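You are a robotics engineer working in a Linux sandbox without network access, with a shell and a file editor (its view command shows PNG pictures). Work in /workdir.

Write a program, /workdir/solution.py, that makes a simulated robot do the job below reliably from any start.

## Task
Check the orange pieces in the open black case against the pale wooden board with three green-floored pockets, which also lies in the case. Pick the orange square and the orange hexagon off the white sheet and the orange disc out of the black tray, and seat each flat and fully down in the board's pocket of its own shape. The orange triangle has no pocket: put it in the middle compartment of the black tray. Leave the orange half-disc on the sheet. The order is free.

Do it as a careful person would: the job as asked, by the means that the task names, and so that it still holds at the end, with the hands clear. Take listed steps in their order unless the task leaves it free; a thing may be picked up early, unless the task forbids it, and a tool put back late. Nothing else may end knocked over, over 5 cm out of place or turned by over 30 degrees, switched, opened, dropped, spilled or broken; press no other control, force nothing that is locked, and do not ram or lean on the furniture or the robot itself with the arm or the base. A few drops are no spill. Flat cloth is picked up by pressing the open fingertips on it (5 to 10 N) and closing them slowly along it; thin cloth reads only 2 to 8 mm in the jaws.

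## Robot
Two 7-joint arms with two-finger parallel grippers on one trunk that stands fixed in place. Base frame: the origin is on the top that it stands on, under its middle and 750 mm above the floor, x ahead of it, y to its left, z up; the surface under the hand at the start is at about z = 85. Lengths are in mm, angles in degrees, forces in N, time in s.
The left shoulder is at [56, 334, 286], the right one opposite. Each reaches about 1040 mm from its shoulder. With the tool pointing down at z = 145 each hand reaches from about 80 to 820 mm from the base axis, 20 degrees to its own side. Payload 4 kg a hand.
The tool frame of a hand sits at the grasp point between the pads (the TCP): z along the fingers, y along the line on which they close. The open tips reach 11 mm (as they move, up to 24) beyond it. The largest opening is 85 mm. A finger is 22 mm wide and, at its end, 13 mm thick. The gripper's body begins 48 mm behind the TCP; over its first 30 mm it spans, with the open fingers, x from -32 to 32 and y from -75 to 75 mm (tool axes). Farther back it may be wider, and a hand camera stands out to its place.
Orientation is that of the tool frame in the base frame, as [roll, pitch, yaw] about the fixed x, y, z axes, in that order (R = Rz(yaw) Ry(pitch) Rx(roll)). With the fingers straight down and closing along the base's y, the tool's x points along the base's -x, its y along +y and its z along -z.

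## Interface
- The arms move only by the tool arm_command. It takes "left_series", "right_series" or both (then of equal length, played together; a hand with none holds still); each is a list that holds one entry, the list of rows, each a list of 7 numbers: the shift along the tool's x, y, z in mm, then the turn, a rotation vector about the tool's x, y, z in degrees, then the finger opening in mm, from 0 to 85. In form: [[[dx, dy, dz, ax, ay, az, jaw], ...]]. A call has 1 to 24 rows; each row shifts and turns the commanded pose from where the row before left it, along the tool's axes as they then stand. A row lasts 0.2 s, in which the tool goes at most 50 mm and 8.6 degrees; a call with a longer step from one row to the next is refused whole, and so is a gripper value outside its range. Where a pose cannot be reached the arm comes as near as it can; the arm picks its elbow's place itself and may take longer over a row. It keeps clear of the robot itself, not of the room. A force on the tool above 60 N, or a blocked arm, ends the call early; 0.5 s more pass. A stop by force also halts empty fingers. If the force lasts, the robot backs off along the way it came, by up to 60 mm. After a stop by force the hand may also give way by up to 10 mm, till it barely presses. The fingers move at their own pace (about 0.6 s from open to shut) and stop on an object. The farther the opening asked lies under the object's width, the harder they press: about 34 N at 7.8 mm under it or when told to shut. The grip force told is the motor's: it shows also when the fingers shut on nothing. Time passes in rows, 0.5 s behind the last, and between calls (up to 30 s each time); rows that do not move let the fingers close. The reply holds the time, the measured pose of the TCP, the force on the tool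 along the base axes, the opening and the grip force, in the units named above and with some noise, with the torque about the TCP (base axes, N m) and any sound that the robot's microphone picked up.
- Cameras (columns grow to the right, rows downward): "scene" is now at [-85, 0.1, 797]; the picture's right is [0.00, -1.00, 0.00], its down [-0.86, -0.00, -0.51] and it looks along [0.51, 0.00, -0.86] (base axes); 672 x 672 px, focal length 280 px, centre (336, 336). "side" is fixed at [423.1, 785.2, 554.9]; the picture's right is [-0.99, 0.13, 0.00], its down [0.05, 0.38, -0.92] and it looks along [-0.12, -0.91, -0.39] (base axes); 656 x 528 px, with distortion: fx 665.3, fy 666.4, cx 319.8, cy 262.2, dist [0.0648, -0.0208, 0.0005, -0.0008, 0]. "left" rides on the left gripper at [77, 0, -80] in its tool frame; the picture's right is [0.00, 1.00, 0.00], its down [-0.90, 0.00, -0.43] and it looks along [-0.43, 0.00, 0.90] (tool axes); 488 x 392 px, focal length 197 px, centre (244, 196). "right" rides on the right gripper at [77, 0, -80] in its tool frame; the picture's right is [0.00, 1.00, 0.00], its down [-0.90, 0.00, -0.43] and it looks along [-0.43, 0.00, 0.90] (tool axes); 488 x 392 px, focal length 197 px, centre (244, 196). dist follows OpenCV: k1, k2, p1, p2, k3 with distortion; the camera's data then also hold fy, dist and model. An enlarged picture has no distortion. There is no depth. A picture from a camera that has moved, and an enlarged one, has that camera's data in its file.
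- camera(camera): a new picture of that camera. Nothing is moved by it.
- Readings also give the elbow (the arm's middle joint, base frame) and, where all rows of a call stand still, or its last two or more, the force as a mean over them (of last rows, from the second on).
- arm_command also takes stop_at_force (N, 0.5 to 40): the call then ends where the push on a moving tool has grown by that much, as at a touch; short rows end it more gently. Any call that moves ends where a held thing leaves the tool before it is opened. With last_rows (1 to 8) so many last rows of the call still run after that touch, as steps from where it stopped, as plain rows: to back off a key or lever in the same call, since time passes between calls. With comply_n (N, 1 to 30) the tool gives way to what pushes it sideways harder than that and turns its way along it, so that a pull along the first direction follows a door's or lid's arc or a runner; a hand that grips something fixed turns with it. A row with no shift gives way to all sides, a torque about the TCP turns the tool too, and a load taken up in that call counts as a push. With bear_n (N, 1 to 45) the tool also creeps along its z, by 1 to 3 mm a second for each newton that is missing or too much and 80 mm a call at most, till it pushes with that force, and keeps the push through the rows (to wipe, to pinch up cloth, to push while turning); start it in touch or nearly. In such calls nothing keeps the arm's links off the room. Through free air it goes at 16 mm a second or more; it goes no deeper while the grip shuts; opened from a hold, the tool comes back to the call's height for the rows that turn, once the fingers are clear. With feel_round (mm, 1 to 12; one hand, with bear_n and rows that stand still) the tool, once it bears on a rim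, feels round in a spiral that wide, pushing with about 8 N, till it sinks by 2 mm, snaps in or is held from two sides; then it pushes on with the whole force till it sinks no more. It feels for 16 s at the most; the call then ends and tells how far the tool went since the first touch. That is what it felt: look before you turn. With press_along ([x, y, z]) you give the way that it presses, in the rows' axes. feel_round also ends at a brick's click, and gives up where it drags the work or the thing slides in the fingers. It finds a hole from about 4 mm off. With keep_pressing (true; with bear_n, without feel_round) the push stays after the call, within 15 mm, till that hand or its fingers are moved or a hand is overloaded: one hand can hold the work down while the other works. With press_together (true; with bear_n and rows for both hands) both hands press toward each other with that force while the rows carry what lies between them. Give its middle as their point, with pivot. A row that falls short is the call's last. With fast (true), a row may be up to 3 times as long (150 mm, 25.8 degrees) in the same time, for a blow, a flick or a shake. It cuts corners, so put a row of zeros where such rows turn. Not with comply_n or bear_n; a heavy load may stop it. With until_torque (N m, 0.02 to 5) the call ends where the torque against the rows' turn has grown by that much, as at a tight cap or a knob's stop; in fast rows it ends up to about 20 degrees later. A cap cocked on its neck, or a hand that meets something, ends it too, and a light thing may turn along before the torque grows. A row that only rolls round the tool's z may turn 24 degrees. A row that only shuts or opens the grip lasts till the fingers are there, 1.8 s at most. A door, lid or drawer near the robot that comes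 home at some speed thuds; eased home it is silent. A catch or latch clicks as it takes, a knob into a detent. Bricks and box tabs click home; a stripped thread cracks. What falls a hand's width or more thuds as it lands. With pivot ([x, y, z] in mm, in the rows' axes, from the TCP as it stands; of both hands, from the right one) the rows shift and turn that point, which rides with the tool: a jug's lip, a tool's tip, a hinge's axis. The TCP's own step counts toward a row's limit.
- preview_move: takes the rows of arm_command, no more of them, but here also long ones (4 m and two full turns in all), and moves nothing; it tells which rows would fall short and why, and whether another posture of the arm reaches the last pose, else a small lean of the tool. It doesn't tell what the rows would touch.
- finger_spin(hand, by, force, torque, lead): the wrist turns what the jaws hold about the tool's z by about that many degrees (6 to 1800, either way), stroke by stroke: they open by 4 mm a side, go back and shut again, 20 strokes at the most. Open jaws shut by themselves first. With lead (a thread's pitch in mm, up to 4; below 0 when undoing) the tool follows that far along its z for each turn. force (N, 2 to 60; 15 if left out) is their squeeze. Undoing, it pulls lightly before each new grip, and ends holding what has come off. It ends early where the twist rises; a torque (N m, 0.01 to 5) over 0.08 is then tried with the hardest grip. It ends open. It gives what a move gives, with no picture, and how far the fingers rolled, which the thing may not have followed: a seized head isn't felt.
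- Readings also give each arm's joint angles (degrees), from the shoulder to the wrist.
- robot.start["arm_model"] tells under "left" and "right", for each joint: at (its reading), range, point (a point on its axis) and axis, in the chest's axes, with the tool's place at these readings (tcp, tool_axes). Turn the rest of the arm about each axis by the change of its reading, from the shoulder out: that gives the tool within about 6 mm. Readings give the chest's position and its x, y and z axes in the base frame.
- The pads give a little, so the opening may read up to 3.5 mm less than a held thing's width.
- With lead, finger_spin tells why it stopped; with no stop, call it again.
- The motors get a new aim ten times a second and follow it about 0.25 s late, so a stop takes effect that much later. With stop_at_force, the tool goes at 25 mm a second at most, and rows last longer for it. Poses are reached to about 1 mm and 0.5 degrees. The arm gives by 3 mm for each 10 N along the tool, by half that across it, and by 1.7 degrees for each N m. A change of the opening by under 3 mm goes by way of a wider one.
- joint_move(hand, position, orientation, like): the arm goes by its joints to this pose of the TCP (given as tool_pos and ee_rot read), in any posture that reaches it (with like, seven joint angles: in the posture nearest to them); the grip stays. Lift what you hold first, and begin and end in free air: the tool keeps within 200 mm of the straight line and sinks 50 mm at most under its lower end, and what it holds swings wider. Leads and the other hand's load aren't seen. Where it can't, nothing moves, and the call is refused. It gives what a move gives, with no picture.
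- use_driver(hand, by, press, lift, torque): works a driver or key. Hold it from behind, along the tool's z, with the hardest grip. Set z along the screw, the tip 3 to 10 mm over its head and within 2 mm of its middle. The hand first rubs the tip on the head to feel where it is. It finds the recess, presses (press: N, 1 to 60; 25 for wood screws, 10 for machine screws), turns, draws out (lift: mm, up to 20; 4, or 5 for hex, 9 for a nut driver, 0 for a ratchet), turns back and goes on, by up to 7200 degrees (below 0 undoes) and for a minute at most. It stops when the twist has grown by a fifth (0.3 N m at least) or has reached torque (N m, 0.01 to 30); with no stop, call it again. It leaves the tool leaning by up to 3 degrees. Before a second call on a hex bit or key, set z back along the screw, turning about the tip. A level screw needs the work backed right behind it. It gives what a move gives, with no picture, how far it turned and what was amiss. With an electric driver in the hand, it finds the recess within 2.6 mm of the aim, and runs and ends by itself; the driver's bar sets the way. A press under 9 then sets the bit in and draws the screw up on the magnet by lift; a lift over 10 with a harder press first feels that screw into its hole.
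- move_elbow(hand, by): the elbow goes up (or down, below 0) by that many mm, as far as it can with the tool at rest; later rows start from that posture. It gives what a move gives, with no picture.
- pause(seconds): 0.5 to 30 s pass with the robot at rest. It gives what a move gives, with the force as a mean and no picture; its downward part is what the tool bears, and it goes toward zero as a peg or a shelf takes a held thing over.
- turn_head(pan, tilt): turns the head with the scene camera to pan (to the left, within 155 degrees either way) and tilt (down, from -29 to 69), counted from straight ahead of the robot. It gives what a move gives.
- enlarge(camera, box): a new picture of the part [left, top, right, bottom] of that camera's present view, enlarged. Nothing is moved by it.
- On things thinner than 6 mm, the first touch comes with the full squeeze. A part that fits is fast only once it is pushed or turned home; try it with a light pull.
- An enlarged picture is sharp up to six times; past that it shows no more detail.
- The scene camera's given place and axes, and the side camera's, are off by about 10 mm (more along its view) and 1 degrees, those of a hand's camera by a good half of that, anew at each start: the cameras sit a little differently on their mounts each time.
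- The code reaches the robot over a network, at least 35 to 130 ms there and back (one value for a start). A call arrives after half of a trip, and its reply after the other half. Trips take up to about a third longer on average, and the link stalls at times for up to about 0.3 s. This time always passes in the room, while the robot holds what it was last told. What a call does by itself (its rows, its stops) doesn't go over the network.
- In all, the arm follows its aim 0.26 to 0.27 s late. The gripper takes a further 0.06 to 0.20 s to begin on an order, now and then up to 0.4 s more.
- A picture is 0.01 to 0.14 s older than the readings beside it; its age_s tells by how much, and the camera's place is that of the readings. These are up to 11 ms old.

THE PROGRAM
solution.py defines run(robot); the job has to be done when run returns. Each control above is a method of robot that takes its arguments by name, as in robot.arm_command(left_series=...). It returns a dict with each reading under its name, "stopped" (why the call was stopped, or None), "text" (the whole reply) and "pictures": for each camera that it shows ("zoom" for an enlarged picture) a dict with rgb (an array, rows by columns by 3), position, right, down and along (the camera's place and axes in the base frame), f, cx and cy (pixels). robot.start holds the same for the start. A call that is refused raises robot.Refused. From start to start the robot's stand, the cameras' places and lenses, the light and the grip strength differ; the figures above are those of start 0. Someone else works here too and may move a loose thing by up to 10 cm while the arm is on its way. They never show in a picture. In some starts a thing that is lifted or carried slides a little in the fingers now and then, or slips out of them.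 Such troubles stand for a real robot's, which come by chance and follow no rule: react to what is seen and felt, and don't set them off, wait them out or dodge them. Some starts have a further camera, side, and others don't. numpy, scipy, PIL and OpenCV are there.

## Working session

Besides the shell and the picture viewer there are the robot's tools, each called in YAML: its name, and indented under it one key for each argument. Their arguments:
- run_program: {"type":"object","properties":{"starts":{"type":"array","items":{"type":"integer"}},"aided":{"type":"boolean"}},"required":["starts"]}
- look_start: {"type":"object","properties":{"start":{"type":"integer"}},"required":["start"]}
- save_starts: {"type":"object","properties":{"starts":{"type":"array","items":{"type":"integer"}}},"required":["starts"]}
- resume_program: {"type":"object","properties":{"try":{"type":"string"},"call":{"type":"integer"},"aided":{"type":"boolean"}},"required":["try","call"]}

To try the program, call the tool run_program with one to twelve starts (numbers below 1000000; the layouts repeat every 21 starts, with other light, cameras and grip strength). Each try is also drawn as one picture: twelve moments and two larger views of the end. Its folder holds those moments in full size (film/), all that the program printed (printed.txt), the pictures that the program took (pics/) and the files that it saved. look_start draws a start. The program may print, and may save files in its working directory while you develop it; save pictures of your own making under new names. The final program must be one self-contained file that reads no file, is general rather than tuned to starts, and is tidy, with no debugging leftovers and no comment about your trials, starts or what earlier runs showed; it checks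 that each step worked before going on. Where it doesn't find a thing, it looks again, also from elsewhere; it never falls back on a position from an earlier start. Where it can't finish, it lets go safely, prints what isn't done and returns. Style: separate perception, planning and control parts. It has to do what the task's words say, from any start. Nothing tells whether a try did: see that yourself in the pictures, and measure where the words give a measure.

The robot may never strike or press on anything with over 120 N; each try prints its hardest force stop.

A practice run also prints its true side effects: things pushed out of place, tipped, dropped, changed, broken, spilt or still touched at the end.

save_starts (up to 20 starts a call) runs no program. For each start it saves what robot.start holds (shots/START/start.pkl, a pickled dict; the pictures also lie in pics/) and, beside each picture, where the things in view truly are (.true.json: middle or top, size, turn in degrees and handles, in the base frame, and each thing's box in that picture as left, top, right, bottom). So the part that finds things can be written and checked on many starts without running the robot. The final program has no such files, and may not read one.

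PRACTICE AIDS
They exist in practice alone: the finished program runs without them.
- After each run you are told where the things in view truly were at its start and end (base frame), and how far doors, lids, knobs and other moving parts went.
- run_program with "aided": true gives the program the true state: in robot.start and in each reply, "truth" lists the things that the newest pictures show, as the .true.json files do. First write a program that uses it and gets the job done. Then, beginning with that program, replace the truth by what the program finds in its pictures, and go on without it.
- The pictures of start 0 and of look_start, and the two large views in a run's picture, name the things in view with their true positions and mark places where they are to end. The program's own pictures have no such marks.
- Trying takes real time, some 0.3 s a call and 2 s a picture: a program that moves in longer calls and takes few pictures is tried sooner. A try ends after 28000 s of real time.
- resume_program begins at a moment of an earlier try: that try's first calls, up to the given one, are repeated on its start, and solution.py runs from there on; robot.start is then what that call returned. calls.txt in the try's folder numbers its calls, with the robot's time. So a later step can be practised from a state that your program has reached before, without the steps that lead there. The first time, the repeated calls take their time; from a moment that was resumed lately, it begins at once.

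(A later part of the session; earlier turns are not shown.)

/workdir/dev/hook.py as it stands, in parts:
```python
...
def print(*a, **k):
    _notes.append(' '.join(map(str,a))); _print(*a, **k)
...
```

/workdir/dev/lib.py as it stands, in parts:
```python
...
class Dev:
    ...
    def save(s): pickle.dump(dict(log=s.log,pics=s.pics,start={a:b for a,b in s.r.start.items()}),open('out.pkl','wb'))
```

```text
truly, at the start (base frame, mm): triangle piece middle [460.0, 105.0, 91.0], turned -90.0 degrees; sorting tray middle compartment top [568.0, 52.0, 88.0], turned -90.0 degrees; square piece middle [381.0, 75.0, 91.0], turned -123.0 degrees; shape board square pocket top [229.0, 140.0, 91.0], turned -90.0 degrees; disc piece middle [571.0, 119.0, 92.0], turned -90.0 degrees; shape board disc pocket top [229.0, 70.0, 91.0], turned -90.0 degrees; hexagon piece middle [349.0, -10.0, 91.0], turned -90.0 degrees; shape board hexagon pocket top [229.0, 0.0, 91.0], turned -90.0 degrees; light dimmer middle [422.0, -123.0, 377.0], turned to 0.0 degrees (shut 0.0, open 50.0); black sorting tray middle [568.0, 52.0, 101.0], turned -90.0 degrees; semicircle piece middle [437.0, 26.0, 91.0], turned 37.0 degrees; black thumb screw middle [378.0, -99.0, 104.0], turned to -0.0 degrees (shut 0.0, open 180.0); focus ring middle [400.0, 50.0, 526.0], turned to 0.0 degrees (shut -60.0, open 60.0); case monitor middle [708.0, 126.0, 318.0], turned to -0.0 degrees (shut 0.0, open 24.0); white sheet middle [400.0, 50.0, 87.0], turned -90.0 degrees; barrel plug middle [374.0, 322.0, 91.0], turned -93.0 degrees
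truly, at the end (base frame, mm): triangle piece middle [569.0, 47.0, 92.0], turned -90.0 degrees; sorting tray middle compartment top [568.0, 52.0, 88.0], turned -90.0 degrees; square piece middle [229.0, 140.0, 94.0], turned 180.0 degrees; shape board square pocket top [229.0, 140.0, 91.0], turned -90.0 degrees; disc piece middle [229.0, 70.0, 94.0], turned -123.0 degrees; shape board disc pocket top [229.0, 70.0, 91.0], turned -90.0 degrees; hexagon piece middle [229.0, -1.0, 94.0], turned -90.0 degrees; shape board hexagon pocket top [229.0, 0.0, 91.0], turned -90.0 degrees; barrel plug middle [374.0, 322.0, 91.0], turned -93.0 degrees; ribbon cable middle [428.0, 330.0, 92.0], turned to 0.0 degrees (shut -70.0, open 70.0); black supply lead middle [390.0, 376.0, 111.0]; red supply lead middle [385.0, 377.0, 109.0]; ribbon cable middle [421.0, 386.0, 119.0], turned to 0.0 degrees (shut -70.0, open 70.0); ribbon cable middle [436.0, 376.0, 107.0], turned to -0.0 degrees (shut -70.0, open 70.0); light dimmer middle [422.0, -123.0, 377.0], turned to 0.0 degrees (shut 0.0, open 50.0); ribbon cable middle [450.0, 421.0, 121.0], turned to 0.0 degrees (shut -70.0, open 70.0)
truly, parts that move: light dimmer turns from 0 (shut) to 50 (open) degrees: 0 at the start, 0 to 0 on the way, 0 at the end; black thumb screw turns from 0 (shut) to 180 (open) degrees: -0 at the start, -0 to -0 on the way, -0 at the end; focus ring turns from -60 (shut) to 60 (open) degrees: 0 at the start, 0 to 0 on the way, 0 at the end; case monitor turns from 0 (shut) to 24 (open) degrees: -0 at the start, -0 to -0 on the way, -0 at the end; ribbon cable turns from -70 (shut) to 70 (open) degrees: 0 at the start, 0 to 0 on the way, 0 at the end; ribbon cable turns from -70 (shut) to 70 (open)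 degrees: 0 at the start, 0 to 0 on the way, 0 at the end; ribbon cable turns from -70 (shut) to 70 (open) degrees: -0 at the start, -0 to -0 on the way, -0 at the end; ribbon cable turns from -70 (shut) to 70 (open) degrees: 0 at the start, 0 to 0 on the way, 0 at the end
Looking again: the left arm was stopped: stopped in row 11 (left hand): the held thing left the tool; the commanded pose is now the measured one.
Done: all four pieces are in place, and the half-disc is on the sheet.

start 92: the program ran to its end; ended at 299 s after 178 calls; force stops 0; side effects: none; picture: runs/029_start92/film.png
truly, at the start (base frame, mm): triangle piece middle [460.0, 55.0, 91.0], turned -90.0 degrees; sorting tray middle compartment top [568.0, 2.0, 88.0], turned -90.0 degrees; square piece middle [381.0, 25.0, 91.0], turned -123.0 degrees; shape board square pocket top [229.0, 90.0, 91.0], turned -90.0 degrees; disc piece middle [571.0, 69.0, 92.0], turned -90.0 degrees; shape board disc pocket top [229.0, 20.0, 91.0], turned -90.0 degrees; hexagon piece middle [349.0, -60.0, 91.0], turned -90.0 degrees; shape board hexagon pocket top [229.0, -50.0, 91.0], turned -90.0 degrees; light dimmer middle [422.0, -173.0, 377.0], turned to 0.0 degrees (shut 0.0, open 50.0); black thumb screw middle [378.0, -149.0, 104.0], turned to -0.0 degrees (shut 0.0, open 180.0); ribbon cable middle [421.0, 336.0, 119.0], turned to 0.0 degrees (shut -70.0, open 70.0); black supply lead middle [390.0, 326.0, 111.0]; red supply lead middle [385.0, 327.0, 109.0]; ribbon cable middle [436.0, 326.0, 107.0], turned to -0.0 degrees (shut -70.0, open 70.0); barrel plug middle [374.0, 272.0, 91.0], turned -93.0 degrees; ribbon cable middle [428.0, 280.0, 92.0], turned to 0.0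 degrees (shut -70.0, open 70.0)
truly, at the end (base frame, mm): triangle piece middle [575.0, 2.0, 92.0], turned -1.0 degrees; sorting tray middle compartment top [568.0, 2.0, 88.0], turned -90.0 degrees; square piece middle [229.0, 91.0, 94.0], turned -180.0 degrees; shape board square pocket top [229.0, 90.0, 91.0], turned -90.0 degrees; disc piece middle [229.0, 19.0, 94.0], turned -32.0 degrees; shape board disc pocket top [229.0, 20.0, 91.0], turned -90.0 degrees; hexagon piece middle [228.0, -50.0, 94.0], turned -90.0 degrees; shape board hexagon pocket top [229.0, -50.0, 91.0], turned -90.0 degrees; barrel plug middle [374.0, 272.0, 91.0], turned -93.0 degrees; ribbon cable middle [428.0, 280.0, 92.0], turned to 0.0 degrees (shut -70.0, open 70.0); black supply lead middle [390.0, 326.0, 111.0]; red supply lead middle [385.0, 327.0, 109.0]; ribbon cable middle [421.0, 336.0, 119.0], turned to 0.0 degrees (shut -70.0, open 70.0); ribbon cable middle [436.0, 326.0, 107.0], turned to -0.0 degrees (shut -70.0, open 70.0); light dimmer middle [422.0, -173.0, 377.0], turned to 0.0 degrees (shut 0.0, open 50.0); ribbon cable middle [450.0, 371.0, 121.0], turned to 0.0 degrees (shut -70.0, open 70.0)
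truly, parts that move: light dimmer turns from 0 (shut) to 50 (open) degrees: 0 at the start, 0 to 0 on the way, 0 at the end; black thumb screw turns from 0 (shut) to 180 (open) degrees: -0 at the start, -0 to -0 on the way, -0 at the end; ribbon cable turns from -70 (shut) to 70 (open) degrees: 0 at the start, 0 to 0 on the way, 0 at the end; ribbon cable turns from -70 (shut) to 70 (open) degrees: -0 at the start, -0 to -0 on the way, -0 at the end; ribbon cable turns from -70 (shut) to 70 (open) degrees: 0 at the start, 0 to 0 on the way, 0 at the end; ribbon cable turns from -70 (shut) to 70 (open) degrees: 0 at the start, 0 to 0 on the way, 0 at the end; carrying handle turns from 0 (shut) to 90 (open) degrees: -0 at the start, -0 to -0 on the way, -0 at the end; right latch lever turns from 0 (shut) to 110 (open) degrees: -0 at the start, -0 to -0 on the way, -0 at the end
Looking again: the triangle is not where it was expected.
Done: all four pieces are in place, and the half-disc is on the sheet.

start 93: the program ran to its end; ended at 381 s after 232 calls; force stops 0; side effects: none; picture: runs/029_start93/film.png
truly, at the start (base frame, mm): triangle piece middle [510.0, 55.0, 91.0], turned -90.0 degrees; sorting tray middle compartment top [618.0, 2.0, 88.0], turned -90.0 degrees; square piece middle [431.0, 25.0, 91.0], turned -123.0 degrees; shape board square pocket top [279.0, 90.0, 91.0], turned -90.0 degrees; disc piece middle [621.0, 69.0, 92.0], turned -90.0 degrees; shape board disc pocket top [279.0, 20.0, 91.0], turned -90.0 degrees; hexagon piece middle [399.0, -60.0, 91.0], turned -90.0 degrees; shape board hexagon pocket top [279.0, -50.0, 91.0], turned -90.0 degrees; light dimmer middle [472.0, -173.0, 377.0], turned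 to 0.0 degrees (shut 0.0, open 50.0); dimmer knob middle [489.0, -177.0, 377.0], turned to 180.0 degrees (shut 0.0, open 270.0); focus ring middle [450.0, 0.0, 526.0], turned to 0.0 degrees (shut -60.0, open 60.0); barrel plug middle [424.0, 272.0, 91.0], turned -93.0 degrees; black supply lead middle [440.0, 326.0, 111.0]; red supply lead middle [435.0, 327.0, 109.0]; ribbon cable middle [471.0, 336.0, 119.0], turned to 0.0 degrees (shut -70.0, open 70.0); ribbon cable middle [478.0, 280.0, 92.0], turned to 0.0 degrees (shut -70.0, open 70.0)
truly, at the end (base frame, mm): triangle piece middle [613.0, -2.0, 92.0], turned -149.0 degrees; sorting tray middle compartment top [618.0, 2.0, 88.0], turned -90.0 degrees; square piece middle [279.0, 90.0, 94.0], turned 180.0 degrees; shape board square pocket top [279.0, 90.0, 91.0], turned -90.0 degrees; disc piece middle [280.0, 19.0, 94.0], turned -31.0 degrees; shape board disc pocket top [279.0, 20.0, 91.0], turned -90.0 degrees; hexagon piece middle [279.0, -49.0, 94.0], turned -89.0 degrees; shape board hexagon pocket top [279.0, -50.0, 91.0], turned -90.0 degrees; barrel plug middle [424.0, 272.0, 91.0], turned -93.0 degrees; ribbon cable middle [478.0, 280.0, 92.0], turned to 0.0 degrees (shut -70.0, open 70.0); black supply lead middle [440.0, 326.0, 111.0]; red supply lead middle [435.0, 327.0, 109.0]; ribbon cable middle [471.0, 336.0, 119.0], turned to 0.0 degrees (shut -70.0, open 70.0); ribbon cable middle [486.0, 326.0, 107.0], turned to -0.0 degrees (shut -70.0, open 70.0); ribbon cable middle [500.0, 371.0, 121.0], turned to 0.0 degrees (shut -70.0, open 70.0); light dimmer middle [472.0, -173.0, 377.0], turned to 0.0 degrees (shut 0.0, open 50.0)
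truly, parts that move: light dimmer turns from 0 (shut) to 50 (open) degrees: 0 at the start, 0 to 0 on the way, 0 at the end; dimmer knob turns from 0 (shut) to 270 (open) degrees: 180 at the start, 180 to 180 on the way, 180 at the end; focus ring turns from -60 (shut) to 60 (open) degrees: 0 at the start, 0 to 0 on the way, 0 at the end; ribbon cable turns from -70 (shut) to 70 (open) degrees: 0 at the start, 0 to 0 on the way, 0 at the end; ribbon cable turns from -70 (shut) to 70 (open) degrees: 0 at the start, 0 to 0 on the way, 0 at the end; ribbon cable turns from -70 (shut) to 70 (open) degrees: -0 at the start, -0 to -0 on the way, -0 at the end; ribbon cable turns from -70 (shut) to 70 (open) degrees: 0 at the start, 0 to 0 on the way, 0 at the end; carrying handle turns from 0 (shut) to 90 (open) degrees: -0 at the start, -0 to -0 on the way, -0 at the end
Looking again: the triangle is not where it was expected.
Looking again: the left arm was stopped: stopped in row 10 (left hand): the held thing left the tool; the commanded pose is now the measured one.
Done: all four pieces are in place, and the half-disc is on the sheet.

start 94: the program ran to its end; ended at 461 s after 279 calls; force stops 0; side effects: none; picture: runs/029_start94/film.png
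truly, at the start (base frame, mm): triangle piece middle [459.0, 105.0, 91.0], turned -90.0 degrees; sorting tray middle compartment top [568.0, 52.0, 88.0], turned -90.0 degrees; square piece middle [381.0, 75.0, 91.0], turned -123.0 degrees; shape board square pocket top [229.0, 140.0, 91.0], turned -90.0 degrees; disc piece middle [571.0, 119.0, 92.0], turned -90.0 degrees; shape board disc pocket top [229.0, 70.0, 91.0], turned -90.0 degrees; hexagon piece middle [349.0, -10.0, 91.0], turned -90.0 degrees; shape board hexagon pocket top [229.0, 0.0, 91.0], turned -90.0 degrees; dimmer knob middle [439.0, -127.0, 377.0], turned to 180.0 degrees (shut 0.0, open 270.0); light dimmer middle [422.0, -123.0, 377.0], turned to 0.0 degrees (shut 0.0, open 50.0); black supply lead middle [390.0, 376.0, 111.0]; barrel plug middle [374.0, 322.0, 91.0], turned -93.0 degrees; ribbon cable middle [421.0, 386.0, 119.0], turned to 0.0 degrees (shut -70.0, open 70.0); red supply lead middle [385.0, 377.0, 109.0]; ribbon cable middle [428.0, 330.0, 92.0], turned to 0.0 degrees (shut -70.0, open 70.0); focus ring middle [400.0, 50.0, 526.0], turned to 0.0 degrees (shut -60.0, open 60.0)
truly, at the end (base frame, mm): triangle piece middle [574.0, 54.0, 92.0], turned 30.0 degrees; sorting tray middle compartment top [568.0, 52.0, 88.0], turned -90.0 degrees; square piece middle [228.0, 140.0, 94.0], turned -180.0 degrees; shape board square pocket top [229.0, 140.0, 91.0], turned -90.0 degrees; disc piece middle [231.0, 70.0, 94.0], turned -31.0 degrees; shape board disc pocket top [229.0, 70.0, 91.0], turned -90.0 degrees; hexagon piece middle [229.0, -1.0, 94.0], turned -90.0 degrees; shape board hexagon pocket top [229.0, 0.0, 91.0], turned -90.0 degrees; barrel plug middle [374.0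, 322.0, 91.0], turned -93.0 degrees; ribbon cable middle [428.0, 330.0, 92.0], turned to 0.0 degrees (shut -70.0, open 70.0); black supply lead middle [390.0, 376.0, 111.0]; red supply lead middle [385.0, 377.0, 109.0]; ribbon cable middle [421.0, 386.0, 119.0], turned to 0.0 degrees (shut -70.0, open 70.0); ribbon cable middle [435.0, 376.0, 107.0], turned to -0.0 degrees (shut -70.0, open 70.0); light dimmer middle [422.0, -123.0, 377.0], turned to 0.0 degrees (shut 0.0, open 50.0); ribbon cable middle [450.0, 421.0, 121.0], turned to 0.0 degrees (shut -70.0, open 70.0)
truly, parts that move: dimmer knob turns from 0 (shut) to 270 (open) degrees: 180 at the start, 180 to 180 on the way, 180 at the end; light dimmer turns from 0 (shut) to 50 (open) degrees: 0 at the start, 0 to 0 on the way, 0 at the end; ribbon cable turns from -70 (shut) to 70 (open) degrees: 0 at the start, 0 to 0 on the way, 0 at the end; ribbon cable turns from -70 (shut) to 70 (open) degrees: 0 at the start, 0 to 0 on the way, 0 at the end; focus ring turns from -60 (shut) to 60 (open) degrees: 0 at the start, 0 to 0 on the way, 0 at the end; ribbon cable turns from -70 (shut) to 70 (open) degrees: -0 at the start, -0 to -0 on the way, -0 at the end; right latch lever turns from 0 (shut) to 110 (open) degrees: -0 at the start, -0 to -0 on the way, -0 at the end; carrying handle turns from 0 (shut) to 90 (open) degrees: -0 at the start, -0 to -0 on the way, -0 at the end
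Looking again: the left arm was stopped: stopped in row 12 (left hand): the held thing left the tool; the commanded pose is now the measured one.
Looking again: the square is not where it was expected.
Looking again: the left arm was stopped: stopped in row 9 (left hand): the held thing left the tool; the commanded pose is now the measured one.
Done: all four pieces are in place, and the half-disc is on the sheet.

start 95: the program ran to its end; ended at 280 s after 170 calls; force stops 0; side effects: none; picture: runs/029_start95/film.png
truly, at the start (base frame, mm): triangle piece middle [460.0, 55.0, 91.0], turned -90.0 degrees; sorting tray middle compartment top [568.0, 2.0, 88.0], turned -90.0 degrees; square piece middle [381.0, 25.0, 91.0], turned -123.0 degrees; shape board square pocket top [229.0, 90.0, 91.0], turned -90.0 degrees; disc piece middle [571.0, 69.0, 92.0], turned -90.0 degrees; shape board disc pocket top [229.0, 20.0, 91.0], turned -90.0 degrees; hexagon piece middle [349.0, -60.0, 91.0], turned -90.0 degrees; shape board hexagon pocket top [229.0, -50.0, 91.0], turned -90.0 degrees; dimmer knob middle [439.0, -177.0, 377.0], turned to 180.0 degrees (shut 0.0, open 270.0); light dimmer middle [422.0, -173.0, 377.0], turned to 0.0 degrees (shut 0.0, open 50.0); focus ring middle [400.0, 0.0, 526.0], turned to 0.0 degrees (shut -60.0, open 60.0); black sorting tray middle [568.0, 2.0, 101.0], turned -90.0 degrees; black thumb screw middle [378.0, -149.0, 104.0], turned to -0.0 degrees (shut 0.0, open 180.0); semicircle piece middle [437.0, -24.0, 91.0], turned 37.0 degrees; case monitor middle [708.0, 76.0, 318.0], turned to -0.0 degrees (shut 0.0, open 24.0); ribbon cable middle [428.0, 280.0, 92.0], turned to 0.0 degrees (shut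 -70.0, open 70.0)
truly, at the end (base frame, mm): triangle piece middle [569.0, -4.0, 92.0], turned -60.0 degrees; sorting tray middle compartment top [567.0, 2.0, 88.0], turned -90.0 degrees; square piece middle [229.0, 89.0, 94.0], turned 180.0 degrees; shape board square pocket top [229.0, 90.0, 91.0], turned -90.0 degrees; disc piece middle [230.0, 20.0, 94.0], turned -32.0 degrees; shape board disc pocket top [229.0, 20.0, 91.0], turned -90.0 degrees; hexagon piece middle [227.0, -49.0, 94.0], turned -90.0 degrees; shape board hexagon pocket top [228.0, -50.0, 91.0], turned -90.0 degrees; barrel plug middle [374.0, 272.0, 91.0], turned -93.0 degrees; ribbon cable middle [428.0, 280.0, 92.0], turned to 0.0 degrees (shut -70.0, open 70.0); black supply lead middle [390.0, 326.0, 111.0]; red supply lead middle [385.0, 327.0, 109.0]; ribbon cable middle [421.0, 336.0, 119.0], turned to 0.0 degrees (shut -70.0, open 70.0); ribbon cable middle [436.0, 326.0, 107.0], turned to -0.0 degrees (shut -70.0, open 70.0); dimmer knob middle [439.0, -177.0, 377.0], turned to 180.0 degrees (shut 0.0, open 270.0); light dimmer middle [422.0, -173.0, 377.0], turned to 0.0 degrees (shut 0.0, open 50.0)
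truly, parts that move: dimmer knob turns from 0 (shut) to 270 (open) degrees: 180 at the start, 180 to 180 on the way, 180 at the end; light dimmer turns from 0 (shut) to 50 (open) degrees: 0 at the start, 0 to 0 on the way, 0 at the end; focus ring turns from -60 (shut) to 60 (open) degrees: 0 at the start, 0 to 0 on the way, 0 at the end; black thumb screw turns from 0 (shut) to 180 (open) degrees: -0 at the start, -0 to -0 on the way, -0 at the end; case monitor turns from 0 (shut) to 24 (open) degrees: -0 at the start, -0 to -0 on the way, -0 at the end; ribbon cable turns from -70 (shut) to 70 (open) degrees: 0 at the start, 0 to 0 on the way, 0 at the end; ribbon cable turns from -70 (shut) to 70 (open) degrees: 0 at the start, 0 to 0 on the way, 0 at the end; ribbon cable turns from -70 (shut) to 70 (open) degrees: 0 at the start, 0 to 0 on the way, 0 at the end
Done: all four pieces are in place, and the half-disc is on the sheet.

start 96: the program ran to its end; ended at 257 s after 164 calls; force stops 0; side effects: none; picture: runs/029_start96/film.png
truly, at the start (base frame, mm): triangle piece middle [510.0, 55.0, 91.0], turned -90.0 degrees; sorting tray middle compartment top [618.0, 2.0, 88.0], turned -90.0 degrees; square piece middle [431.0, 25.0, 91.0], turned -123.0 degrees; shape board square pocket top [279.0, 90.0, 91.0], turned -90.0 degrees; disc piece middle [621.0, 69.0, 92.0], turned -90.0 degrees; shape board disc pocket top [279.0, 20.0, 91.0], turned -90.0 degrees; hexagon piece middle [399.0, -60.0, 91.0], turned -90.0 degrees; shape board hexagon pocket top [279.0, -50.0, 91.0], turned -90.0 degrees; light dimmer middle [472.0, -173.0, 377.0], turned to 0.0 degrees (shut 0.0, open 50.0); focus ring middle [450.0, 0.0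, 526.0], turned to 0.0 degrees (shut -60.0, open 60.0); stop button rim middle [289.0, -146.0, 104.0], turned to -0.0 degrees (shut 0.0, open 50.0); emergency stop button middle [289.0, -146.0, 104.0], slid to -0.0 (shut 0.0, open 4.0); black thumb screw middle [428.0, -149.0, 104.0], turned to -0.0 degrees (shut 0.0, open 180.0); barrel plug middle [424.0, 272.0, 91.0], turned -93.0 degrees; black supply lead middle [440.0, 326.0, 111.0]; red supply lead middle [435.0, 327.0, 109.0]
truly, at the end (base frame, mm): triangle piece middle [617.0, -4.0, 92.0], turned -89.0 degrees; sorting tray middle compartment top [618.0, 2.0, 88.0], turned -90.0 degrees; square piece middle [278.0, 91.0, 94.0], turned 180.0 degrees; shape board square pocket top [279.0, 90.0, 91.0], turned -90.0 degrees; disc piece middle [279.0, 19.0, 94.0], turned -32.0 degrees; shape board disc pocket top [279.0, 20.0, 91.0], turned -90.0 degrees; hexagon piece middle [279.0, -51.0, 94.0], turned -90.0 degrees; shape board hexagon pocket top [279.0, -50.0, 91.0], turned -90.0 degrees; barrel plug middle [424.0, 272.0, 91.0], turned -93.0 degrees; ribbon cable middle [478.0, 280.0, 92.0], turned to 0.0 degrees (shut -70.0, open 70.0); black supply lead middle [440.0, 326.0, 111.0]; red supply lead middle [435.0, 327.0, 109.0]; ribbon cable middle [471.0, 336.0, 119.0], turned to 0.0 degrees (shut -70.0, open 70.0); ribbon cable middle [486.0, 326.0, 107.0], turned to -0.0 degrees (shut -70.0, open 70.0); ribbon cable middle [500.0, 371.0, 121.0], turned to 0.0 degrees (shut -70.0, open 70.0); light dimmer middle [472.0, -173.0, 377.0], turned to 0.0 degrees (shut 0.0, open 50.0)
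truly, parts that move: light dimmer turns from 0 (shut) to 50 (open) degrees: 0 at the start, 0 to 0 on the way, 0 at the end; focus ring turns from -60 (shut) to 60 (open) degrees: 0 at the start, 0 to 0 on the way, 0 at the end; stop button rim turns from 0 (shut) to 50 (open) degrees: -0 at the start, -0 to -0 on the way, -0 at the end; emergency stop button slides from 0 (shut) to 4 (open) mm: -0 at the start, -0 to -0 on the way, -0 at the end; black thumb screw turns from 0 (shut) to 180 (open) degrees: -0 at the start, -0 to -0 on the way, -0 at the end; ribbon cable turns from -70 (shut) to 70 (open) degrees: 0 at the start, 0 to 0 on the way, 0 at the end; ribbon cable turns from -70 (shut) to 70 (open) degrees: 0 at the start, 0 to 0 on the way, 0 at the end; ribbon cable turns from -70 (shut) to 70 (open) degrees: -0 at the start, -0 to -0 on the way, -0 at the end
Done: all four pieces are in place, and the half-disc is on the sheet.
```

```bash
cd /workdir && cmp solution.py dev/final_v6.py && echo same && wc -l solution.py && python -c "import ast;ast.parse(open('solution.py').read());print('ok')" && ls runs/029_start94 runs/029_start94/film && grep -nE "open\(|np\.save|imwrite|truth|pickle" solution.py; grep -n "#" solution.py | head -80
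```

```text
same
1927 solution.py
ok
runs/029_start94:
calls.txt
film
film.png
pics
printed.txt
solution.py

runs/029_start94/film:
00_0s.png
01_21s.png
02_45s.png
03_70s.png
04_94s.png
05_118s.png
06_153s.png
07_193s.png
08_244s.png
09_308s.png
10_380s.png
11_461s.png
18:# ==================================================================================================
19:# Geometry
20:# ==================================================================================================
167:# ==================================================================================================
168:# The equipment: shapes and sizes. Where each thing lies comes from the pictures.
169:# ==================================================================================================
190:# The frame of a piece, the board, the sheet or the tray lies in the middle of its top.
209:# The fixed parts of the case, in the frame of the sheet.
211:BEHIND_SHEET = Outline.box(115, 221, -190, 145)                       # where the tray has room
215:    _column(0, 0, 46, 393, 410),                                      # ring light
216:    _column(0, 0, 16, 385, 393),                                      # lens
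217:    _upright(Outline.box(-30, 60, -28, 28), 410, 500),                # camera
218:    _upright(Outline.box(-15, 15, -150, 0), 394, 480),                # its brackets
219:    _column(0, -150, 25, -3, 480),                                    # post, with foot and clamp
220:    _column(22, -173, 25, 250, 330),                                  # dimmer
221:    *(Prism.rod(a, b, 4) for a, b in zip(_CABLE, _CABLE[1:])),        # the camera's cable
222:    Prism(Pose((230, 0, 19), rotation((0, 14, 0))), Outline.box(8, 80, -195, 365), -20, 450),  # lid
224:      for span, low in (((-195, -170), -20), ((340, 365), -20), ((-195, 365), 425))),  # its rim
227:    _upright(Outline.box(-235, -214, -205, 375), -90, 20),            # walls
231:    _upright(Outline.box(90, 192, 143, 295), -3, 36),                 # controller and its plug
232:    _upright(Outline.box(-50, 60, 250, 400), -3, 45),                 # leads
233:    _column(-161, -146, 20, -3, 30),                                  # stop button
234:    _upright(Outline.box(10, 221, -190, -128), -3, 45),               # cables of the post
275:# The hand above the fingers, with its cameras, as balls (x, y, z, radius) in the tool's frame.
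281:# ==================================================================================================
282:# Perception
283:# ==================================================================================================
437:    width = int(max(2.5 * picture.pixel_size(pose.at), 0.5) / step)  # a fall takes a few pixels
552:    face = replace(PIECE_FACES[kind], channel=(1, -1, -1))  # sets shaded orange off against lit wood
727:# ==================================================================================================
728:# Planning
729:# ==================================================================================================
985:        # Leaning pads hold with their low corner, so the piece's middle goes near that corner.
994:STEEP, ON_EDGE = 35.0, 68.0  # tilts from which a piece is hard to take, and from which it is toppled
995:CRAMPED = 45.0  # the difficulty from which a piece is better slid to a freer place than taken
1000:STATIONS = [(-20, 160), (140, 130), (-130, 140), (-175, 20), (-175, -70), (60, 200)]  # round the sheet
1001:DOORSTEP = 90.0  # from the middle of the tray towards the sheet
1003:LEAST_BEND = 5.0  # of the shoulder: when it is straight, two joints share an axis and their angles are loose
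1052:    # ---- routes
1213:    # ---- grasps and places
1302:        rim[:, 2] += np.clip(np.max(self.scene.surface(rim) - rim[:, 2]) + 0.5, 0, 1.5)  # errors of sight
1375:# ==================================================================================================
1376:# Control
1377:# ==================================================================================================
1380:SQUEEZES = (2.0, 3.5, 6.5)  # by how much the opening asked for lies under a piece's width
1516:# ==================================================================================================
1517:# The job
1518:# ==================================================================================================
1520:# A view: the tool's heading and lean, and where in the tool's frame the thing looked at lies.
1529:SEARCH_AREAS = [(-100, 220), (100, 200), (-100, -90), (100, -80), (-250, 40)]  # from the sheet
1531:BOARD_SUPPORT = 0.36  # low, as the hand can hide most of the pockets
1548:    # ---- moving
1587:    # ---- looking
1736:    # ---- taking and putting
1875:    # ---- the whole
```

```bash
cd /workdir && for d in runs/029_start*; do echo "== $d"; cat $d/printed.txt; done; ls runs | tail -20
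```

```text
== runs/029_start85
Looking again: the hexagon is not where it was expected.
Done: all four pieces are in place, and the half-disc is on the sheet.
== runs/029_start86
Looking again: the square is not where it was expected.
Looking again: the left arm was stopped: stopped in row 10 (left hand): the held thing left the tool; the commanded pose is now the measured one.
Done: all four pieces are in place, and the half-disc is on the sheet.
== runs/029_start87
Done: all four pieces are in place, and the half-disc is on the sheet.
== runs/029_start88
Looking again: the triangle is not where it was expected.
Looking again: the left arm was stopped: stopped in row 11 (left hand): the held thing left the tool; the commanded pose is now the measured one.
Done: all four pieces are in place, and the half-disc is on the sheet.
== runs/029_start89
Done: all four pieces are in place, and the half-disc is on the sheet.
== runs/029_start90
Done: all four pieces are in place, and the half-disc is on the sheet.
== runs/029_start91
Looking again: the left arm was stopped: stopped in row 11 (left hand): the held thing left the tool; the commanded pose is now the measured one.
Done: all four pieces are in place, and the half-disc is on the sheet.
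== runs/029_start92
Looking again: the triangle is not where it was expected.
Done: all four pieces are in place, and the half-disc is on the sheet.
== runs/029_start93
Looking again: the triangle is not where it was expected.
Looking again: the left arm was stopped: stopped in row 10 (left hand): the held thing left the tool; the commanded pose is now the measured one.
Done: all four pieces are in place, and the half-disc is on the sheet.
== runs/029_start94
Looking again: the left arm was stopped: stopped in row 12 (left hand): the held thing left the tool; the commanded pose is now the measured one.
Looking again: the square is not where it was expected.
Looking again: the left arm was stopped: stopped in row 9 (left hand): the held thing left the tool; the commanded pose is now the measured one.
Done: all four pieces are in place, and the half-disc is on the sheet.
== runs/029_start95
Done: all four pieces are in place, and the half-disc is on the sheet.
== runs/029_start96
Done: all four pieces are in place, and the half-disc is on the sheet.
026_start67
026_start71
026_start75
027_start59
028_start63
028_start76
028_start78
028_start83
029_start85
029_start86
029_start87
029_start88
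029_start89
029_start90
029_start91
029_start92
029_start93
029_start94
029_start95
029_start96
```

View /workdir/runs/029_start94/film.png

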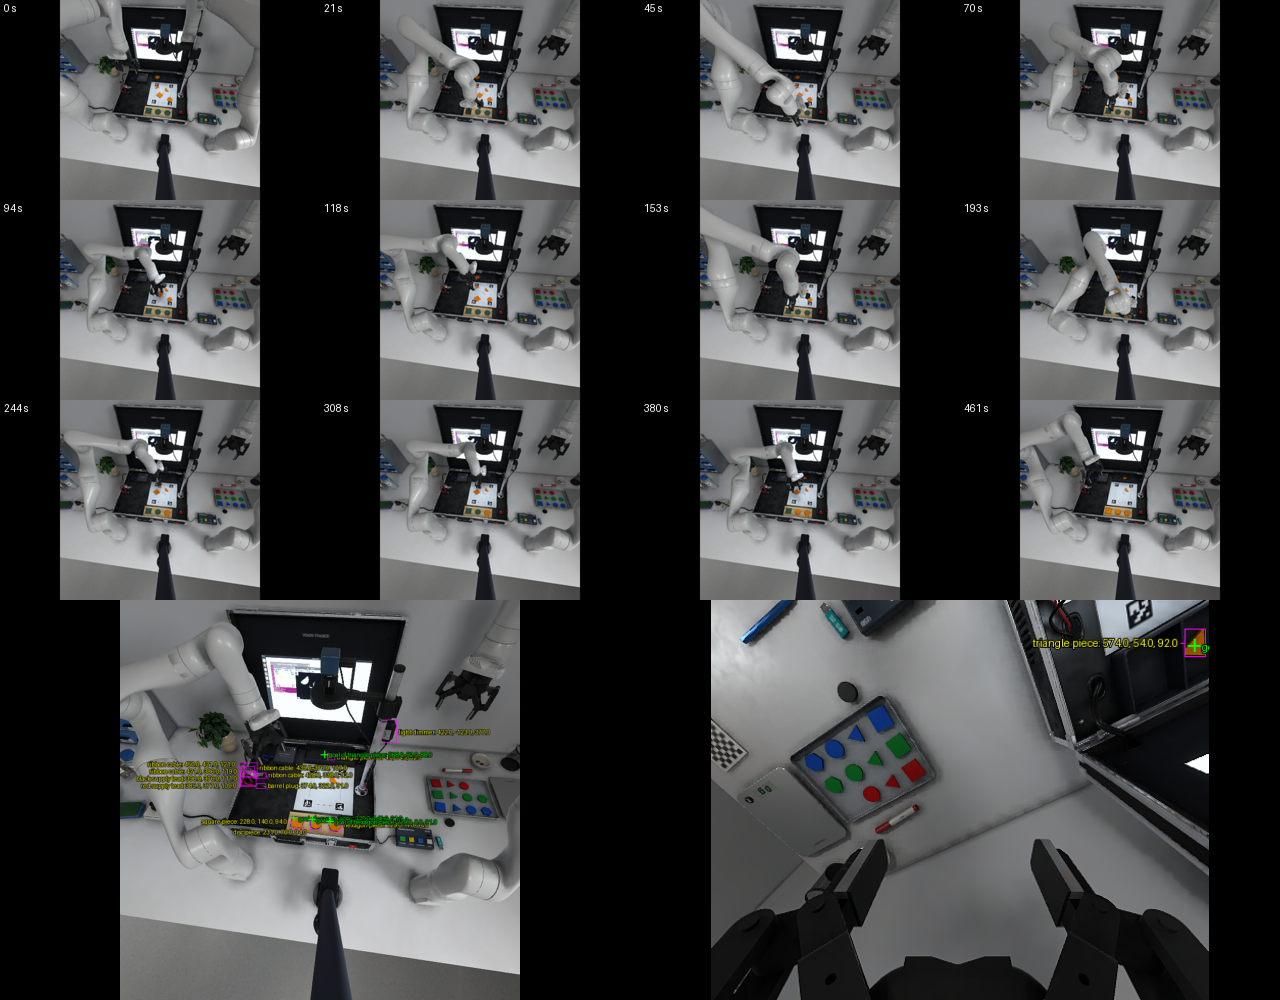

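```bash
cd /workdir && python -c "
from PIL import Image
im=Image.open('runs/029_start94/film/11_461s.png'); print(im.size)
w,h=im.size
im.crop((int(w*.36),int(h*.33),int(w*.68),int(h*.65))).resize((900,900),Image.LANCZOS).save('end94.png')
"
```

```text
(640, 400)
```

View /workdir/end94.png

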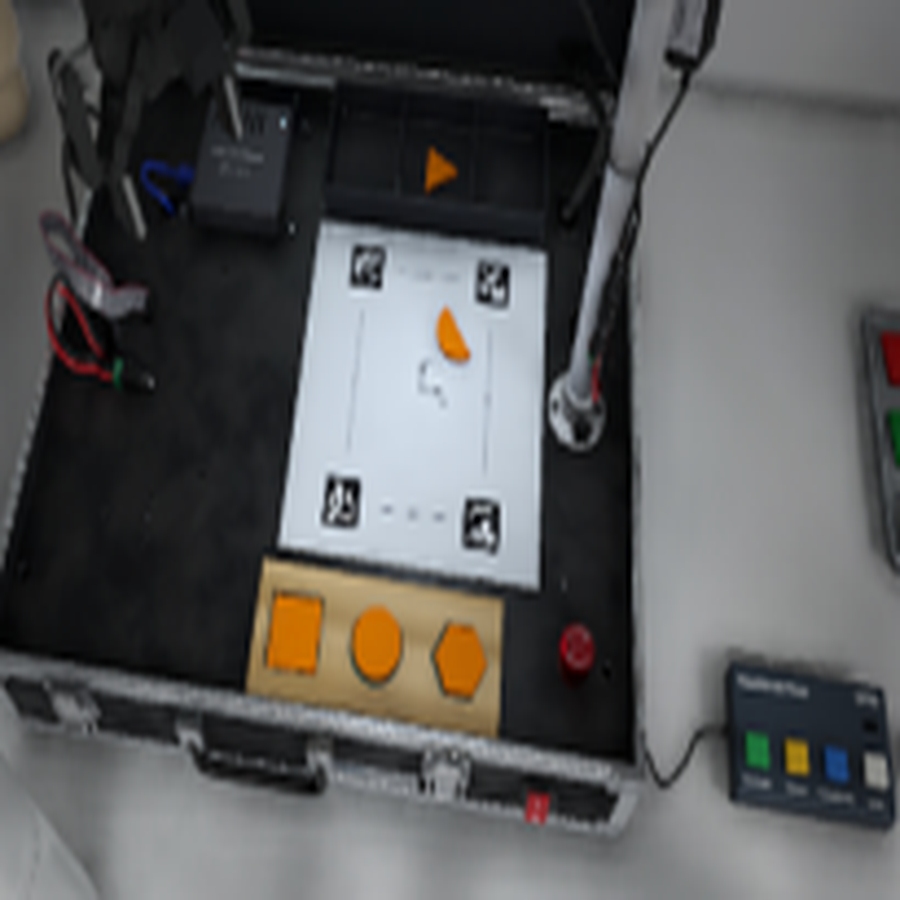

